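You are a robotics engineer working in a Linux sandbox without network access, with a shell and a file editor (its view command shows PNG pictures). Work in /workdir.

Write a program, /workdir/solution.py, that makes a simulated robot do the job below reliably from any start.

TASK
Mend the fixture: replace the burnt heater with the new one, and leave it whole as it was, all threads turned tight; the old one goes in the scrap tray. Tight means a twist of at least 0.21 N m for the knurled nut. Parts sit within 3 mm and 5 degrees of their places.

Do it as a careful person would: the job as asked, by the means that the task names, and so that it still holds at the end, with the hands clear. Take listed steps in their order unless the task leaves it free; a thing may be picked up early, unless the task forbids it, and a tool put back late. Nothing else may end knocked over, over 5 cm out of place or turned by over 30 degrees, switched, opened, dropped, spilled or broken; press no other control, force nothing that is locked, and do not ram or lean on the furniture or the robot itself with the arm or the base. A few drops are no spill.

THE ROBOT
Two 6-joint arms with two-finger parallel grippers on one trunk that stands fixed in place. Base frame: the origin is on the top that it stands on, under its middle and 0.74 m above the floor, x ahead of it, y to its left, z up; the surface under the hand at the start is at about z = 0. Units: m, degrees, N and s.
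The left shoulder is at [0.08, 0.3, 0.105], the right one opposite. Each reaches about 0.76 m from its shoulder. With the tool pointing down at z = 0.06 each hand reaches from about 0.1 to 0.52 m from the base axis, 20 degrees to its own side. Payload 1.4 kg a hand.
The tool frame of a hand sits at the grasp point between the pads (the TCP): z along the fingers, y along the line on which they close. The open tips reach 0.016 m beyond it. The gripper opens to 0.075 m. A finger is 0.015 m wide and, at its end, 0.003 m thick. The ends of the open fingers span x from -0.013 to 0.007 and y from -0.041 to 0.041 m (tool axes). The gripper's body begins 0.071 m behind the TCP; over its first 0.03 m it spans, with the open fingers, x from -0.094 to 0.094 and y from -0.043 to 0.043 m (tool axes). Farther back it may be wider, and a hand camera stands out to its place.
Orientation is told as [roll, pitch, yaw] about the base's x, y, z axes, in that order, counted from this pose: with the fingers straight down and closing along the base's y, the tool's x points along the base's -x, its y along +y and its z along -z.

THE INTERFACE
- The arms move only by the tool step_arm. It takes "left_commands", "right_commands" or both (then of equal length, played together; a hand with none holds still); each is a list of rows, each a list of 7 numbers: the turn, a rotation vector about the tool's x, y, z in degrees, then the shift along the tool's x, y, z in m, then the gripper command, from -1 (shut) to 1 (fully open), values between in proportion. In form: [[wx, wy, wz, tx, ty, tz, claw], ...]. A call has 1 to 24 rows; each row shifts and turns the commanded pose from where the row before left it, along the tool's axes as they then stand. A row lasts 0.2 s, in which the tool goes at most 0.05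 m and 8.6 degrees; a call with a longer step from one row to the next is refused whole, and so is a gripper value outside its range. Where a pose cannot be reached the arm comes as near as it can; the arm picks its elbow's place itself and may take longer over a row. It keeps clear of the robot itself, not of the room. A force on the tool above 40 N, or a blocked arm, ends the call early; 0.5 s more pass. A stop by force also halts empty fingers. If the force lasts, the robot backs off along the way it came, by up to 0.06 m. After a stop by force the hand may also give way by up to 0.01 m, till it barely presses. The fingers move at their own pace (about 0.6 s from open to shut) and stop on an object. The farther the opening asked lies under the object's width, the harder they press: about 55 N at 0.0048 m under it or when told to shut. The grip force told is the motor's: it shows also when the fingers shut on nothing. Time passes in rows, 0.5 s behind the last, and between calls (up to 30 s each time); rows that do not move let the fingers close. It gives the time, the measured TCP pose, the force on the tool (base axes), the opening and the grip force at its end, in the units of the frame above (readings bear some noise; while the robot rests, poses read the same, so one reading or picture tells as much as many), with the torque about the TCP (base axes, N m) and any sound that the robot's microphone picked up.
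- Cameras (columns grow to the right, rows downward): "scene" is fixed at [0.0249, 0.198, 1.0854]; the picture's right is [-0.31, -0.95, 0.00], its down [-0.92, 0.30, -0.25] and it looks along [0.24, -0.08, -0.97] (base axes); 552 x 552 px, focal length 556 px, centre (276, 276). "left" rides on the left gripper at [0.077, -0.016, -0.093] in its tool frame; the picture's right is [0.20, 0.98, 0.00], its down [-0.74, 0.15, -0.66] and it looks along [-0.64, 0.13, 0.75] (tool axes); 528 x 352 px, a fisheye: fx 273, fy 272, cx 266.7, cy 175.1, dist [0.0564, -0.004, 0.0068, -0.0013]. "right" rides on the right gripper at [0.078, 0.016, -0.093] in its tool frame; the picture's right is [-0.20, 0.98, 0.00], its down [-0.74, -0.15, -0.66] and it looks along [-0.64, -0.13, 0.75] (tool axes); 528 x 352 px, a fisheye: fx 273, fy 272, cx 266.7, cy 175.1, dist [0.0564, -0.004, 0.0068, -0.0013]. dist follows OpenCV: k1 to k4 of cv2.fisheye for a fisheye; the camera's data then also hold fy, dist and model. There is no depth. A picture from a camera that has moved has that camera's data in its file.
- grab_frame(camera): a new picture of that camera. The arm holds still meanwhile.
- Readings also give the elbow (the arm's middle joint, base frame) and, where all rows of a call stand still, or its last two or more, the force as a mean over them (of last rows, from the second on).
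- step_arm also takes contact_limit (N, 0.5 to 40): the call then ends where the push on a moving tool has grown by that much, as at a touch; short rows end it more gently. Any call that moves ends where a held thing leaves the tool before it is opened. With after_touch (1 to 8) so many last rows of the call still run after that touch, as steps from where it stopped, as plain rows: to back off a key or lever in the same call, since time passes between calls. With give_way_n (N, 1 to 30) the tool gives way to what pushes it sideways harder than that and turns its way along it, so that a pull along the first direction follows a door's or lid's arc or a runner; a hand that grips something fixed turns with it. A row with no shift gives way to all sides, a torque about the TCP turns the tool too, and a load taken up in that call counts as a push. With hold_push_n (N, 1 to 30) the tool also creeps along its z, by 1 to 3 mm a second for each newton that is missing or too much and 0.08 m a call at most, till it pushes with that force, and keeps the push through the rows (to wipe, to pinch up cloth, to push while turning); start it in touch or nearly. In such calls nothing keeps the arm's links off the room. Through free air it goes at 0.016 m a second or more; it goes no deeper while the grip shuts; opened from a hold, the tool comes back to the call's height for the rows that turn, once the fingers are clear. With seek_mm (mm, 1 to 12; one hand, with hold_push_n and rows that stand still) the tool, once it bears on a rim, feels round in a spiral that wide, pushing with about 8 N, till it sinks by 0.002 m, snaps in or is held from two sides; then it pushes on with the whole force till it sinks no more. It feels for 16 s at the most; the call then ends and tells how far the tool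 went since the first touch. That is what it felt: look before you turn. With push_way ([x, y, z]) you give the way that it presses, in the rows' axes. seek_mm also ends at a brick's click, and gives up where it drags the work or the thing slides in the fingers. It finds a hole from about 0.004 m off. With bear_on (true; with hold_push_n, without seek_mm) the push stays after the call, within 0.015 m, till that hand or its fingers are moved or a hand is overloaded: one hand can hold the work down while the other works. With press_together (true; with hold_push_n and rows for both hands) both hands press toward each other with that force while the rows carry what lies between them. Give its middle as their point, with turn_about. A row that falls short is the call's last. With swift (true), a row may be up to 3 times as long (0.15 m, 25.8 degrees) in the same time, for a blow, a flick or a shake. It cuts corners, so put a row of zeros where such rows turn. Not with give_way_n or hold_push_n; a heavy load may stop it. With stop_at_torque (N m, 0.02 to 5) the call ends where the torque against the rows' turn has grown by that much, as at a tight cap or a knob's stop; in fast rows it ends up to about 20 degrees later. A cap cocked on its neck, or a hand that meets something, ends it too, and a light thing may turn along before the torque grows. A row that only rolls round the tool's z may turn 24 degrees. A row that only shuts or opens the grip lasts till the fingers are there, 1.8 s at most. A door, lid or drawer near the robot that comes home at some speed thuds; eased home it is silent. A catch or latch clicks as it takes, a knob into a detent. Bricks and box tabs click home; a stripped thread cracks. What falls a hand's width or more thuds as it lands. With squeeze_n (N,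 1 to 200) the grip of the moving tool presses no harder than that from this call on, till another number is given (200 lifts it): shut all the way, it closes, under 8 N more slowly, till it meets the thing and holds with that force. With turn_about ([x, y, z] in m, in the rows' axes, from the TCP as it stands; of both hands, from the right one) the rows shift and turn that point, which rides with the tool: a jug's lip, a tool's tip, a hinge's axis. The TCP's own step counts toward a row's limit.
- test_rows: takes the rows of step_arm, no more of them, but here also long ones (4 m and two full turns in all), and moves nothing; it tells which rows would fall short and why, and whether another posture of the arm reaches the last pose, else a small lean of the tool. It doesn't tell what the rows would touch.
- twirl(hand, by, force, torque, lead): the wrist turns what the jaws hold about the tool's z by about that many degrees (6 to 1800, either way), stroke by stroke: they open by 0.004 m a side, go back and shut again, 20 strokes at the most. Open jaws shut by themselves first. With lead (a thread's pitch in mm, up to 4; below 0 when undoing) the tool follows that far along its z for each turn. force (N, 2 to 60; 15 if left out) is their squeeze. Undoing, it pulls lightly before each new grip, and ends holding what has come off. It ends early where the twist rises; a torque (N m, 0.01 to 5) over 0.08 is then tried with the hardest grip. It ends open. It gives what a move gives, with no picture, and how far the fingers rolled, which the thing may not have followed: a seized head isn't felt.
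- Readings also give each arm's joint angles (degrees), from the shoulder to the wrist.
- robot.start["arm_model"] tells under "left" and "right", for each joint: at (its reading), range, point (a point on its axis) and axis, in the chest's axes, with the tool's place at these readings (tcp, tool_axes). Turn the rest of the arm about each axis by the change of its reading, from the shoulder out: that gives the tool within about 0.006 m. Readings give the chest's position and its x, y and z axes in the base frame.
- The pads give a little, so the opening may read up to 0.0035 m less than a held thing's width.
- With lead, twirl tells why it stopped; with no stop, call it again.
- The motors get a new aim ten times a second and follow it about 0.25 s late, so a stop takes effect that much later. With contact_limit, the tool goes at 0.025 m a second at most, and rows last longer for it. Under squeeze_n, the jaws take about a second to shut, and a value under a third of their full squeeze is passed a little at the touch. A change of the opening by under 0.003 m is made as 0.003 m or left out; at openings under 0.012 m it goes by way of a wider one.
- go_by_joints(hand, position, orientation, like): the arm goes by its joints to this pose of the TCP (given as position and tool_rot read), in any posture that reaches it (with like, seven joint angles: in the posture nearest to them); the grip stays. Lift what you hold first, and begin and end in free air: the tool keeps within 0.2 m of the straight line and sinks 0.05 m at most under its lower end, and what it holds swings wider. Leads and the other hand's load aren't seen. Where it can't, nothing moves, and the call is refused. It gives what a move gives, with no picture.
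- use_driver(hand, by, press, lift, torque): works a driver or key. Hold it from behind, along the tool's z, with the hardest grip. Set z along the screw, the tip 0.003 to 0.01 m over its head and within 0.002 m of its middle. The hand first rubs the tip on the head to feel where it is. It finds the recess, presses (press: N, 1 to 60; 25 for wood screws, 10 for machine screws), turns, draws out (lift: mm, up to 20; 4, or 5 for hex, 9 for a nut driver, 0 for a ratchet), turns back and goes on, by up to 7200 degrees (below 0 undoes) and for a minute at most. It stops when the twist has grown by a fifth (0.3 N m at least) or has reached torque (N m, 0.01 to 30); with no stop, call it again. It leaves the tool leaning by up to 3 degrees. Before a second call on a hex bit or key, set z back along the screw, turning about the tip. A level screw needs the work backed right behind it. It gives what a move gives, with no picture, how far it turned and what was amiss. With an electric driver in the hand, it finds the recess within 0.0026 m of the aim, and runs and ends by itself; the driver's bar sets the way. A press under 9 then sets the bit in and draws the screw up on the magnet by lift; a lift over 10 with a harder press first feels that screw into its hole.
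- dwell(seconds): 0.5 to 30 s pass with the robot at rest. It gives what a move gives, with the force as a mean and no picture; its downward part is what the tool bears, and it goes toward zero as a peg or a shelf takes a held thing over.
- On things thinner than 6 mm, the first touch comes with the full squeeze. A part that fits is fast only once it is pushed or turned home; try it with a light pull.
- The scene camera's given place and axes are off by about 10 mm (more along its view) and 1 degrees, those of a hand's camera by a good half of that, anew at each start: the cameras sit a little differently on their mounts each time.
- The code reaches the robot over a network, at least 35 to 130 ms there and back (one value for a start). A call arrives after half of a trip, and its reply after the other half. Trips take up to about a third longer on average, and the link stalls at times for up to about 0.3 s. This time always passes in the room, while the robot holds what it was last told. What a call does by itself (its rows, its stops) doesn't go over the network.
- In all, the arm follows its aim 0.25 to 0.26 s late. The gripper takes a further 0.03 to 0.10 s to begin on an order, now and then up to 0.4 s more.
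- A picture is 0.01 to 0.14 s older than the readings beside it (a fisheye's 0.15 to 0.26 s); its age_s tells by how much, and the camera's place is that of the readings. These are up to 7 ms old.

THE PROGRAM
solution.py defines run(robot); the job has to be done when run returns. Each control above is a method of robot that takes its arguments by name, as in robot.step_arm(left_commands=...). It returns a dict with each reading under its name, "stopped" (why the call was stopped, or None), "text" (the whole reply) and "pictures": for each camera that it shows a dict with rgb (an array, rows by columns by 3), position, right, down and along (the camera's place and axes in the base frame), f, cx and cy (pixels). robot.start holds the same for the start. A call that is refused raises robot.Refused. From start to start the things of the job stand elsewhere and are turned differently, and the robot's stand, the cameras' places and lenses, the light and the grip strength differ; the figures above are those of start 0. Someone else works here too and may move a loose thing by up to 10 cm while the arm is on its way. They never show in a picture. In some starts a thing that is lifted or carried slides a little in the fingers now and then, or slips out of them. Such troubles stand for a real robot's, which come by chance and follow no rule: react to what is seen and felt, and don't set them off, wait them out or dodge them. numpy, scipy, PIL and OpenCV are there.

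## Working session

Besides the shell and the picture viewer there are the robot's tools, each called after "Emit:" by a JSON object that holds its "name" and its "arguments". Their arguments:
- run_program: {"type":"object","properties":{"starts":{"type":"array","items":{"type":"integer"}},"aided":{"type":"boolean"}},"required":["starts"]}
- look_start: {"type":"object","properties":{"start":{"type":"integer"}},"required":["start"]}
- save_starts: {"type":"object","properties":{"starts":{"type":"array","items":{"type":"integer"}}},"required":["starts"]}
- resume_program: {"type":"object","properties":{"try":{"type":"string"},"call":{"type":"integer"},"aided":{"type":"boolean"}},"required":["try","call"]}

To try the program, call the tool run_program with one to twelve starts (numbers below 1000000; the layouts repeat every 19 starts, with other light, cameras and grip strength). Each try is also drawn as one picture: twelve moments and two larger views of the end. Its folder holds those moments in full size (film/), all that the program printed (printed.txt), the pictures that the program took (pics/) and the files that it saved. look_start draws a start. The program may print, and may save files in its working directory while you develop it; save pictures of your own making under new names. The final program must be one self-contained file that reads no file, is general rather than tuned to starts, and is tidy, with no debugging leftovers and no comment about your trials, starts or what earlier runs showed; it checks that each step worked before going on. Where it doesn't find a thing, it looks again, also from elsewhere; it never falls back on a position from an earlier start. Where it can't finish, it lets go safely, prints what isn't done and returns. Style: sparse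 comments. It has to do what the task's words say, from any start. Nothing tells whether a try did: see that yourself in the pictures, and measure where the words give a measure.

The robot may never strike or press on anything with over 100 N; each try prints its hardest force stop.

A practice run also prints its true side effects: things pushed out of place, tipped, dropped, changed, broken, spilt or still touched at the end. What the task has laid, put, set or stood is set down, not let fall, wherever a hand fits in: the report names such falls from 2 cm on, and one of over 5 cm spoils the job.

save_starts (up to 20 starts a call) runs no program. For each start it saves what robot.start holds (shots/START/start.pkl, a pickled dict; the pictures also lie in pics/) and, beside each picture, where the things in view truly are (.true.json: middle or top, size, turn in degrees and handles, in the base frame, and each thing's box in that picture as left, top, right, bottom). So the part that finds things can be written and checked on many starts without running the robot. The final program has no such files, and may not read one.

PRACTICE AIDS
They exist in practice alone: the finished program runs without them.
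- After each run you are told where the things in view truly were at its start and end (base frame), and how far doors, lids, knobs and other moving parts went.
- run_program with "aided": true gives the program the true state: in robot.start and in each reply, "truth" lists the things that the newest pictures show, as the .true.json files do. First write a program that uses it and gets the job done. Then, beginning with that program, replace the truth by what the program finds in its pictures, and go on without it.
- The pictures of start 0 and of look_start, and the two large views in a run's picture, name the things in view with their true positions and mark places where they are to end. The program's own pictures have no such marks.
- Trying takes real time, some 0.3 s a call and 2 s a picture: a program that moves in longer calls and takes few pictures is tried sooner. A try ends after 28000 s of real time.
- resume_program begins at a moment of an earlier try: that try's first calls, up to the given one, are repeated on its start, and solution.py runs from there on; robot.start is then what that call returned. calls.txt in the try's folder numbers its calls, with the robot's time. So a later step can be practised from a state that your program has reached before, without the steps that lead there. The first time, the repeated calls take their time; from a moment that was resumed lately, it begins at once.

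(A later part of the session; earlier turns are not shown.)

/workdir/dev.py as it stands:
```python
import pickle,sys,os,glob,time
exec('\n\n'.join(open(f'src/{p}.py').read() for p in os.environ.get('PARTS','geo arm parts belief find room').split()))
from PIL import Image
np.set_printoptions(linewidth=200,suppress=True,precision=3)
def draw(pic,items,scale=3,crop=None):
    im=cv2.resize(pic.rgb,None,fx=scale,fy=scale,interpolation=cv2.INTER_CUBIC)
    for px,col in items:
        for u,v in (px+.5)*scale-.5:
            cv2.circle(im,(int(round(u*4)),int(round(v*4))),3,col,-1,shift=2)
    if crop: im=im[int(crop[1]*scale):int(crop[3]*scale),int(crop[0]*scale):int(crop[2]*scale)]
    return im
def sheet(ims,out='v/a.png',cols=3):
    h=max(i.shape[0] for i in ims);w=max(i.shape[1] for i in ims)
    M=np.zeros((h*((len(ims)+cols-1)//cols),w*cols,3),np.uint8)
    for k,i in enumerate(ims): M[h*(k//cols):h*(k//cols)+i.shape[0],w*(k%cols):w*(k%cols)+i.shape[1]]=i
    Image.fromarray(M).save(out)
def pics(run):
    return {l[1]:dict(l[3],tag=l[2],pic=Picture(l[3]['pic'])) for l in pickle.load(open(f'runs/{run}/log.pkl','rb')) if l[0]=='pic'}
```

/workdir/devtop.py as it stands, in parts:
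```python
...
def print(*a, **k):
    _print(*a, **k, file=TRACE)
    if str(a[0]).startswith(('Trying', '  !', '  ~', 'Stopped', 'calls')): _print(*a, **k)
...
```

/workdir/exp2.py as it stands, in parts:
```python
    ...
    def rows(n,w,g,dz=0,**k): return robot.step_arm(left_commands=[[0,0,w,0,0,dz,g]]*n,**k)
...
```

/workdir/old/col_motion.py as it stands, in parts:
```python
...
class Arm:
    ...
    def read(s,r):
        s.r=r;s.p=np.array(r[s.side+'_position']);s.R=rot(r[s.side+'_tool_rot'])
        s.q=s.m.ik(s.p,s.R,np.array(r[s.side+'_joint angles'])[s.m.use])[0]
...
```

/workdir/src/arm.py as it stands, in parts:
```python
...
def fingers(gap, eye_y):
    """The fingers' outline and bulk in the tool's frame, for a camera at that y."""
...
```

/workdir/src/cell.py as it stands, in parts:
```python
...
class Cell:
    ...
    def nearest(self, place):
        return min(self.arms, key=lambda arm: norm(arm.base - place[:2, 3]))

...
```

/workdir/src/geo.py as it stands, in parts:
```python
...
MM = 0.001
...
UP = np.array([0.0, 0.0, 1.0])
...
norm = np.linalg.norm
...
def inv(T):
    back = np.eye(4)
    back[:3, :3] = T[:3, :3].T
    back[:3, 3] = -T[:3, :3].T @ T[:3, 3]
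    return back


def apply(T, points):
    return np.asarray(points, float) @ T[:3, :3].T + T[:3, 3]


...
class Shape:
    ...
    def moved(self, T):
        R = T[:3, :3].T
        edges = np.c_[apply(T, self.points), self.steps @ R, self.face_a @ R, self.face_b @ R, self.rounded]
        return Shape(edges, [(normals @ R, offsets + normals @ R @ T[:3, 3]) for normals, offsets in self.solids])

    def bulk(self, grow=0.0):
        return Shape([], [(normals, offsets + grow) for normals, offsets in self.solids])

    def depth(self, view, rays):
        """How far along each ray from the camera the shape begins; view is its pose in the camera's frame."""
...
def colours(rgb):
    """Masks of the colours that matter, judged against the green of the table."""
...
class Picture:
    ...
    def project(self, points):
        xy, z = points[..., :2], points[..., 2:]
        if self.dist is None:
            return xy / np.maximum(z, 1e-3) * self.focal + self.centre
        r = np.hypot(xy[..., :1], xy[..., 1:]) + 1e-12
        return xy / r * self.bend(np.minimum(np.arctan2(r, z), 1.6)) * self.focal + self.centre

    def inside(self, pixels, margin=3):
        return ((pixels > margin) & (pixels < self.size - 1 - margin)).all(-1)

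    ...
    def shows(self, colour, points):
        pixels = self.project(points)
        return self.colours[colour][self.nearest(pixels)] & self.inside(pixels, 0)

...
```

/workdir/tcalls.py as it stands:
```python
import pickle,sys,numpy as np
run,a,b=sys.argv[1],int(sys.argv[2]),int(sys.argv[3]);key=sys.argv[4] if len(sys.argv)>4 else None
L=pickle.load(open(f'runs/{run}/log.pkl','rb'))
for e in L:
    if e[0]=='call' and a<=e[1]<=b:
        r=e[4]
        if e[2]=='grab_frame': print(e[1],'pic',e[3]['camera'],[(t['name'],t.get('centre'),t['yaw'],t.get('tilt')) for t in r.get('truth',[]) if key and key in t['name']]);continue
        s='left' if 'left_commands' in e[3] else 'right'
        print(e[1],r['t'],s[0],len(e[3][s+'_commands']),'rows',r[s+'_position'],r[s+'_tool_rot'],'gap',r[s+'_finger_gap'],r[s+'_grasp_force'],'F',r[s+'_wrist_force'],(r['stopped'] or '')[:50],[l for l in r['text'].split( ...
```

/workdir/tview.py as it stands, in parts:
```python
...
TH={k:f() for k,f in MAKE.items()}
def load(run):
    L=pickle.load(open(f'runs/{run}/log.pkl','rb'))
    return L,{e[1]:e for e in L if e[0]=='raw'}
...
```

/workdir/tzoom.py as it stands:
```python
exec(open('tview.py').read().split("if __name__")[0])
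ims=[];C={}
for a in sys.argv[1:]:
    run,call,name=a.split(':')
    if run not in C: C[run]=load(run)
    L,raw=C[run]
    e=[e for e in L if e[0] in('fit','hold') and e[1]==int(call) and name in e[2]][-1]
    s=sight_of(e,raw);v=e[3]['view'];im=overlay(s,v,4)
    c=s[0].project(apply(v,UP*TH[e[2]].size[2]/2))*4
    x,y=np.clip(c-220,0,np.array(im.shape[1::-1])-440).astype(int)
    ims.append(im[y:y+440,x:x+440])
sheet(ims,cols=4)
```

```bash
cd /workdir && python3 tzoom.py 021_start22:555:nut 021_start22:559:nut 021_start22:568:nut 021_start22:579:nut 021_start22:692:nut 021_start22:703:nut 021_start65:292:new 021_start65:290:new; python3 tcalls.py 021_start22 559 568 nut | cut -c1-210
```

```text
559 pic right [('knurled nut', [0.339, -0.053, 0.012], -71.0, 0), ('knurled nut', [0.35, -0.33, 0.097], 39.0, 0)]
560 961.6 r 4 rows [0.3359, -0.0395, 0.0204] [-1.0, -4.4, 47.6] gap 0.0464 0.1 F [0.5, 0.6, 1.9]  
561 963.0 r 4 rows [0.336, -0.0394, 0.0216] [-0.8, -4.5, 47.8] gap 0.0464 0.1 F [2.2, 2.7, -0.8]  
562 964.4 r 4 rows [0.3343, -0.0399, 0.0228] [-0.7, -4.2, 47.2] gap 0.0464 0.1 F [6.2, 6.5, -0.8]  
563 965.7 r 4 rows [0.3354, -0.0391, 0.023] [-0.7, -4.6, 47.1] gap 0.0464 0.1 F [3.9, 4.8, -0.8]  
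564 966.7 r 1 rows [0.3367, -0.038, 0.0235] [-0.7, -5.1, 47.1] gap 0.0287 55.3 F [6.0, 7.0, 0.2]  
565 967.9 r 3 rows [0.3365, -0.0383, 0.0231] [-0.8, -4.9, 47.2] gap 0.0287 55.1 F [1.0, 0.2, -0.6]  
566 969.9 r 7 rows [0.3366, -0.0387, 0.0354] [-0.8, -4.7, 47.1] gap 0.0287 55.2 F [-0.5, 0.6, -4.5]  
567 971.8 r 7 rows [0.337, -0.0386, 0.0445] [-0.8, -4.7, 47.1] gap 0.0287 55.2 F [0.1, 0.6, -4.8]  
568 pic right [('knurled nut', [0.34, -0.051, 0.033], -71.0, 0), ('knurled nut', [0.35, -0.33, 0.097], 39.0, 0)]
```

View /workdir/v/a.png

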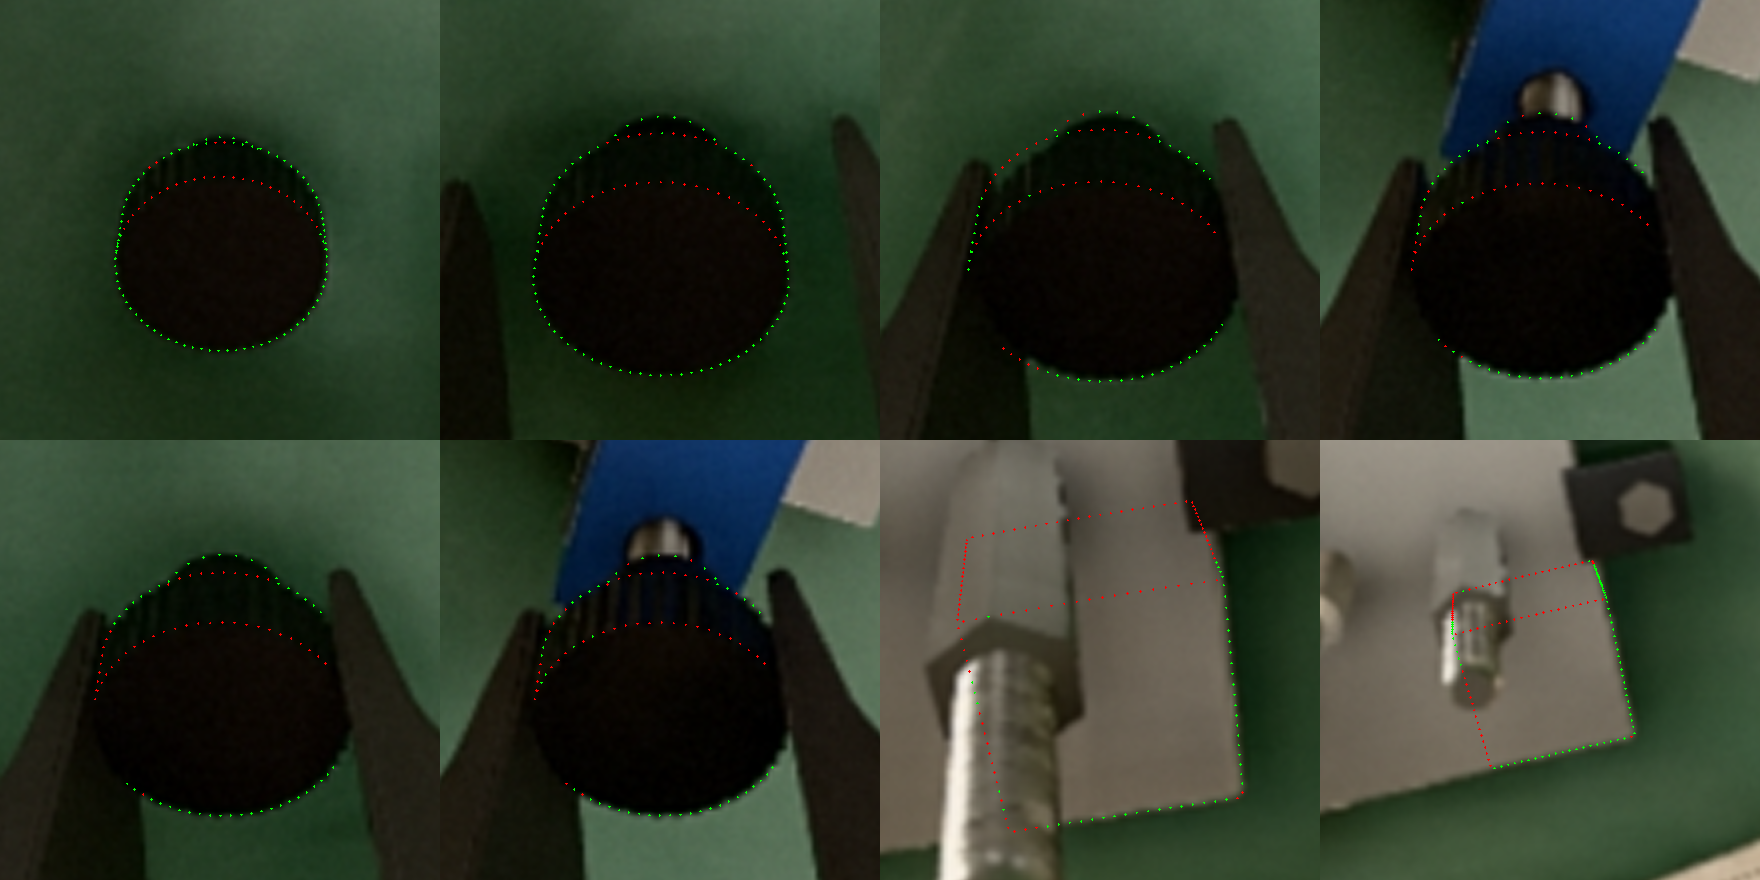

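```bash
cd /workdir && cat > tring.py <<'EOF'
"""collects crops statistics for loose things"""
exec(open('tview.py').read().split("if __name__")[0])
import glob
out=[]
KEY={'nut':'nut','load bar':'bar','heat sink':'sink','burnt heater':'burnt','new heater':'new heater','tray':'tray'}
for f in sorted(sum((glob.glob(f'runs/{r}_*/log.pkl') for r in sys.argv[2:]),[])):
    run=f.split('/')[1];L,raw=load(run)
    for e in L:
        if e[0]=='fit' and e[2]!='fixture':
            d=e[3];T=TH[e[2]]
            mid=apply(d['camera']@d['view'],UP*T.size[2]/2)
            dist=min([norm(mid[:2]-t['centre'][:2]) for t in d['truth'] or [] if KEY[e[2]] in t['name']],default=9)
            out.append(dict(run=run,call=e[1],name=e[2],view=d['view'],found=d['found'],dist=dist,pic=raw[e[1]][3],gap=d['gap'],mount=d['mount'],load=d['load'],camera=d['camera']))
pickle.dump(out,open(sys.argv[1],'wb'));print(len(out))
EOF
python3 tring.py L.pkl 016 017 021; cat > tring2.py <<'EOF'
exec(open('tview.py').read().split("if __name__")[0])
D=pickle.load(open('L.pkl','rb'));rows=[]
for d in D:
    if d['found']<.34 or d['mount'] is None: continue
    p=Picture(d['pic']);T=TH[d['name']];v=d['view']
    screen=fingers(d['gap'],d['mount'][1,3]).bulk(3*MM).moved(inv(d['mount']))
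    if d['load']: screen=screen+TH[d['load'][0]].shape.bulk(3*MM).moved(inv(d['mount'])@d['load'][1])
    face=apply(v,T.face);face=face[(screen.depth(np.eye(4),face)>1)&p.inside(p.project(face))]
    a=np.linspace(0,2*np.pi,40,endpoint=False);u=np.c_[np.cos(a),np.sin(a)];u/=np.abs(u).max(1,keepdims=True) if T.period else 1
    ring=apply(v,np.concatenate([np.c_[u*(T.size[:2]/2+.006),np.full(40,z)] for z in (0,T.size[2])]))
    ring=ring[(screen.depth(np.eye(4),ring)>1)&p.inside(p.project(ring))&(T.shape.bulk(.003).depth(v,ring)==np.inf)]
    light=np.log(cv2.GaussianBlur(p.soft,(0,0),.6)+8);red=light[...,0]-light[...,1];blue=light[...,2]-light[...,1];t=p.colours['bare']
    at=p.nearest(p.project(face))
    rows.append((d['run'],d['call'],d['name'],d['dist'],d['found'],p.shows(T.colour,face).mean(),p.shows(T.colour,ring).mean(),p.shows('table',ring).mean(),np.median(red[at]),np.median(blue[at]),np.median(red[t]),np.median(blue[t])))
pickle.dump(rows,open('L2.pkl','wb'))
for n in TH:
    A=np.array([r[4:] for r in rows if r[2]==n and r[3]<.025])
    if len(A): print(n,len(A));print(np.nanpercentile(np.c_[A,A[:,4]-A[:,6],A[:,5]-A[:,7]],[0,1,5,50,95,99,100],axis=0).round(2))
for r in rows:
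    if r[3]>=.025 and r[2]!='tray' and r[1]%3!=1: print(r[:3],np.round(r[3:],2))
EOF
python3 tring2.py 2>/dev/null
```

```text
923
nut 270
[[ 0.36  1.    0.    0.44 -0.13 -0.61 -0.44 -0.38  0.26 -0.29]
 [ 0.41  1.    0.    0.48 -0.12 -0.57 -0.44 -0.37  0.29 -0.26]
 [ 0.44  1.    0.    0.6  -0.07 -0.51 -0.42 -0.34  0.31 -0.21]
 [ 0.63  1.    0.    1.    0.12 -0.26 -0.3  -0.25  0.42 -0.01]
 [ 0.8   1.    0.4   1.    0.27 -0.05 -0.21 -0.17  0.54  0.15]
 [ 0.82  1.    0.52  1.    0.3   0.17 -0.2  -0.12  0.59  0.31]
 [ 0.86  1.    0.56  1.    0.35  0.24 -0.19 -0.12  0.62  0.36]]
load bar 140
[[ 0.44  0.4   0.    0.59 -1.42  0.32 -0.47 -0.39 -0.96  0.5 ]
 [ 0.48  0.6   0.    0.62 -1.31  0.34 -0.46 -0.39 -0.95  0.53]
 [ 0.61  0.73  0.    0.68 -1.26  0.42 -0.42 -0.35 -0.9   0.62]
 [ 0.73  1.    0.    0.92 -0.85  0.55 -0.28 -0.23 -0.56  0.8 ]
 [ 0.8   1.    0.    1.   -0.3   0.63 -0.21 -0.17 -0.08  0.9 ]
 [ 0.82  1.    0.    1.   -0.18  0.66 -0.2  -0.12  0.06  0.96]
 [ 0.85  1.    0.07  1.   -0.11  0.68 -0.2  -0.12  0.11  0.97]]
heat sink 135
[[ 0.38  1.    0.    0.62 -0.04 -0.18 -0.5  -0.42  0.23  0.12]
 [ 0.41  1.    0.    0.7  -0.04 -0.17 -0.48 -0.41  0.24  0.13]
 [ 0.44  1.    0.    0.83 -0.02 -0.14 -0.44 -0.36  0.25  0.14]
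 [ 0.6   1.    0.    1.    0.04 -0.07 -0.32 -0.25  0.36  0.17]
 [ 0.73  1.    0.17  1.    0.09 -0.03 -0.21 -0.18  0.46  0.24]
 [ 0.78  1.    0.3   1.    0.12  0.02 -0.19 -0.14  0.52  0.27]
 [ 0.85  1.    0.38  1.    0.12  0.02 -0.19 -0.13  0.53  0.31]]
burnt heater 157
[[ 0.41  1.    0.    0.    0.19 -0.83 -0.44 -0.32  0.49 -0.56]
 [ 0.41  1.    0.    0.    0.26 -0.76 -0.43 -0.31  0.52 -0.49]
 [ 0.45  1.    0.    0.    0.31 -0.71 -0.38 -0.29  0.57 -0.46]
 [ 0.66  1.    0.23  0.77  0.37 -0.55 -0.29 -0.24  0.67 -0.31]
 [ 0.8   1.    1.    1.    0.45 -0.35 -0.19 -0.18  0.76 -0.14]
 [ 0.84  1.    1.    1.    0.49 -0.24 -0.18 -0.15  0.79 -0.06]
 [ 0.86  1.    1.    1.    0.52 -0.14 -0.16 -0.14  0.86  0.04]]
new heater 112
[[ 0.38  0.    0.    0.24  0.42 -1.33 -0.42 -0.32  0.71 -1.07]
 [ 0.4   0.    0.    0.33  0.43 -1.31 -0.42 -0.31  0.72 -1.07]
 [ 0.44  0.    0.    0.51  0.45 -1.26 -0.37 -0.3   0.73 -1.04]
 [ 0.57  0.27  0.    1.    0.53 -1.08 -0.28 -0.22  0.81 -0.87]
 [ 0.68  1.    0.01  1.    0.62 -0.73 -0.2  -0.16  0.93 -0.55]
 [ 0.72  1.    0.06  1.    0.64 -0.63 -0.18 -0.12  0.98 -0.34]
 [ 0.74  1.    0.09  1.    0.7  -0.48 -0.18 -0.11  0.99 -0.2 ]]
tray 70
[[ 0.57  0.92  0.    0.55  1.02 -0.78 -0.43 -0.31  1.22 -0.47]
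 [ 0.58  0.92  0.    0.64  1.02 -0.76 -0.43 -0.31  1.25 -0.46]
 [ 0.65  0.93  0.    0.77  1.04 -0.64 -0.41 -0.3   1.3  -0.38]
 [ 0.77  0.97  0.    1.    1.3  -0.43 -0.29 -0.24  1.62 -0.19]
 [ 0.9   1.    0.    1.    1.56 -0.17 -0.2  -0.18  1.88  0.02]
 [ 0.91  1.    0.    1.    1.61 -0.04 -0.19 -0.14  1.92  0.1 ]
 [ 0.91  1.    0.    1.    1.63 -0.03 -0.19 -0.13  1.92  0.11]]
('021_start60', 188, 'nut') [ 0.03  0.54  1.    0.    1.    0.07 -0.36 -0.39 -0.32]
('021_start60', 539, 'nut') [ 0.03  0.63  1.    0.    1.    0.06 -0.39 -0.4  -0.32]
('021_start65', 290, 'new heater') [ 0.37  0.51  1.    0.31  0.54  0.07 -0.12 -0.25 -0.28]
('021_start65', 309, 'new heater') [ 0.37  0.4   1.    0.43  0.37  0.07 -0.15 -0.28 -0.3 ]
('021_start65', 327, 'new heater') [ 0.37  0.43  1.    0.46  0.39  0.08 -0.16 -0.28 -0.3 ]
('021_start65', 342, 'new heater') [ 0.37  0.41  0.93  0.46  0.39  0.08 -0.16 -0.28 -0.3 ]
('021_start65', 360, 'new heater') [ 0.37  0.45  1.    0.43  0.37  0.08 -0.15 -0.28 -0.3 ]
('021_start65', 375, 'new heater') [ 0.37  0.41  1.    0.43  0.39  0.08 -0.16 -0.28 -0.3 ]
('021_start65', 381, 'new heater') [ 0.37  0.35  0.73  0.62  0.13  0.08 -0.26 -0.28 -0.3 ]
('021_start65', 390, 'new heater') [ 0.37  0.53  0.87  0.4   0.44  0.07 -0.13 -0.25 -0.29]
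('021_start65', 392, 'new heater') [ 0.37  0.43  1.    0.43  0.35  0.07 -0.16 -0.28 -0.3 ]
('021_start65', 396, 'new heater') [ 0.37  0.35  0.73  0.59  0.13  0.1  -0.25 -0.28 -0.3 ]
('021_start65', 405, 'new heater') [ 0.37  0.52  1.    0.42  0.45  0.07 -0.13 -0.25 -0.29]
('021_start65', 407, 'new heater') [ 0.37  0.42  1.    0.39  0.37  0.08 -0.16 -0.28 -0.3 ]
('021_start65', 414, 'new heater') [ 0.37  0.38  0.8   0.38  0.38  0.08 -0.21 -0.28 -0.3 ]
```

```bash
cd /workdir && ls shots | wc -l; ls shots/0 shots/0/pics; cat tfind.py; cat > tcol.py <<'EOF'
exec(open('tview.py').read().split("if __name__")[0])
import json
rows=[];ims=[]
for s in sorted(map(int,os.listdir('shots'))):
    st=pickle.load(open(f'shots/{s}/start.pkl','rb'));p=Picture(st['pictures']['scene'])
    tr=json.load(open(glob.glob(f'shots/{s}/pics/*scene.true.json')[0]))
    tr=tr if isinstance(tr,list) else tr[list(tr)[0]]
    for t in tr:
        if t['name']=='new heater':
            l,u,r,b=map(int,t['box']);light=np.log(cv2.GaussianBlur(p.soft,(0,0),.6)+8);red=light[...,0]-light[...,1];blue=light[...,2]-light[...,1];lev=light.mean(2);m=p.colours['bare']
            w=np.s_[(u+b)//2-3:(u+b)//2+4,(l+r)//2-3:(l+r)//2+4]
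            rows.append([s,np.median(red[w]),np.median(red[w])-np.median(red[m]),np.median(blue[w])-np.median(blue[m]),np.median(lev[w])-np.median(lev[m]),np.median(lev[w])])
            ims.append(cv2.resize(p.rgb[max(0,(u+b)//2-20):(u+b)//2+20,max(0,(l+r)//2-20):(l+r)//2+20],(120,120)))
A=np.array(rows);print(A[np.argsort(A[:,2])][:12].round(2),A[np.argsort(A[:,2])][-3:].round(2));sheet(ims,cols=12)
EOF
python3 tcol.py
```

```text
59
shots/0:
pics
start.pkl

shots/0/pics:
000_left.json
000_left.png
000_left.true.json
000_right.json
000_right.png
000_right.true.json
000_scene.json
000_scene.png
000_scene.true.json
from dev import *
import json
fx=make_fixture();parts=[make_nut(-80),make_nut(80),make_bar(),make_sink()]
whole=sum((p.shape.moved(p.seat) for p in parts),fx.shape)
new=make_heater('new heater','copper');tray=make_tray()
TR={}
for s in range(59):
    for f in sorted(glob.glob(f'shots/{s}/pics/*.true.json')):
        for t in json.load(open(f))['things']: TR.setdefault(s%19,{})[t['name']]=t
cam=sys.argv[1]
for s in (range(59) if len(sys.argv)<3 else map(int,sys.argv[2:])):
    st=pickle.load(open(f'shots/{s}/start.pkl','rb'));pic=Picture(st['pictures'][cam]);row=[];t0=time.time()
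    seen={t['name'] for t in json.load(open(f'shots/{s}/pics/000_{cam}.true.json'))['things']}
    for th,sh,n in((fx,whole,'load bar'),(tray,tray.shape,'scrap tray'),(new,new.shape,'new heater')):
        like,P,fit=search(pic,pic.pose,th,sh,Shape(),((0,-.7),(.55,.7)));t=TR[s%19][n]
        if P is None: row.append('%-36s'%('none'+('' if n in seen else ' (hidden)')));continue
        d=norm(P[:2,3]-t['centre'][:2])/MM
        row.append('%.2f f%.2f n%3d d%3d y%3d %-13s'%(like,fit.found,fit.length,d,wrap(yaw_of(P)-t['yaw']*DEG,th.period)/DEG,('WRONG' if d>45 else '')+('' if n in seen else ' hidden')))
    print('%2d'%s,' | '.join(row),'%.1fs'%(time.time()-t0))Traceback (most recent call last):
  File "/workdir/tcol.py", line 8, in <module>
    for t in tr:
             ^^
TypeError: 'float' object is not iterable
```

```bash
cd /workdir && sed -i "s/    tr=tr if isinstance(tr,list) else tr\[list(tr)\[0\]\]/    tr=tr['things']/" tcol.py && python3 tcol.py
```

```text
[[43.    0.16  0.36  0.12  0.61  5.4 ]
 [12.    0.12  0.36  0.11  0.73  5.46]
 [51.    0.09  0.37 -0.56 -0.62  4.24]
 [21.    0.19  0.41  0.09  0.69  5.4 ]
 [17.    0.17  0.41  0.02  0.46  5.41]
 [32.    0.06  0.42 -0.57 -0.77  3.93]
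 [26.    0.16  0.42 -0.67 -0.62  3.87]
 [37.    0.19  0.43  0.05  0.56  5.34]
 [40.    0.12  0.44  0.1   0.85  5.46]
 [ 5.    0.26  0.48 -0.08  0.33  5.29]
 [18.    0.29  0.49  0.02  0.45  5.22]
 [46.    0.28  0.51 -0.5  -0.58  4.21]] [[52.    0.4   0.78 -0.48  0.04  4.51]
 [ 3.    0.54  0.79 -0.76 -0.65  3.85]
 [13.    0.54  0.81 -0.8  -0.81  3.81]]
```

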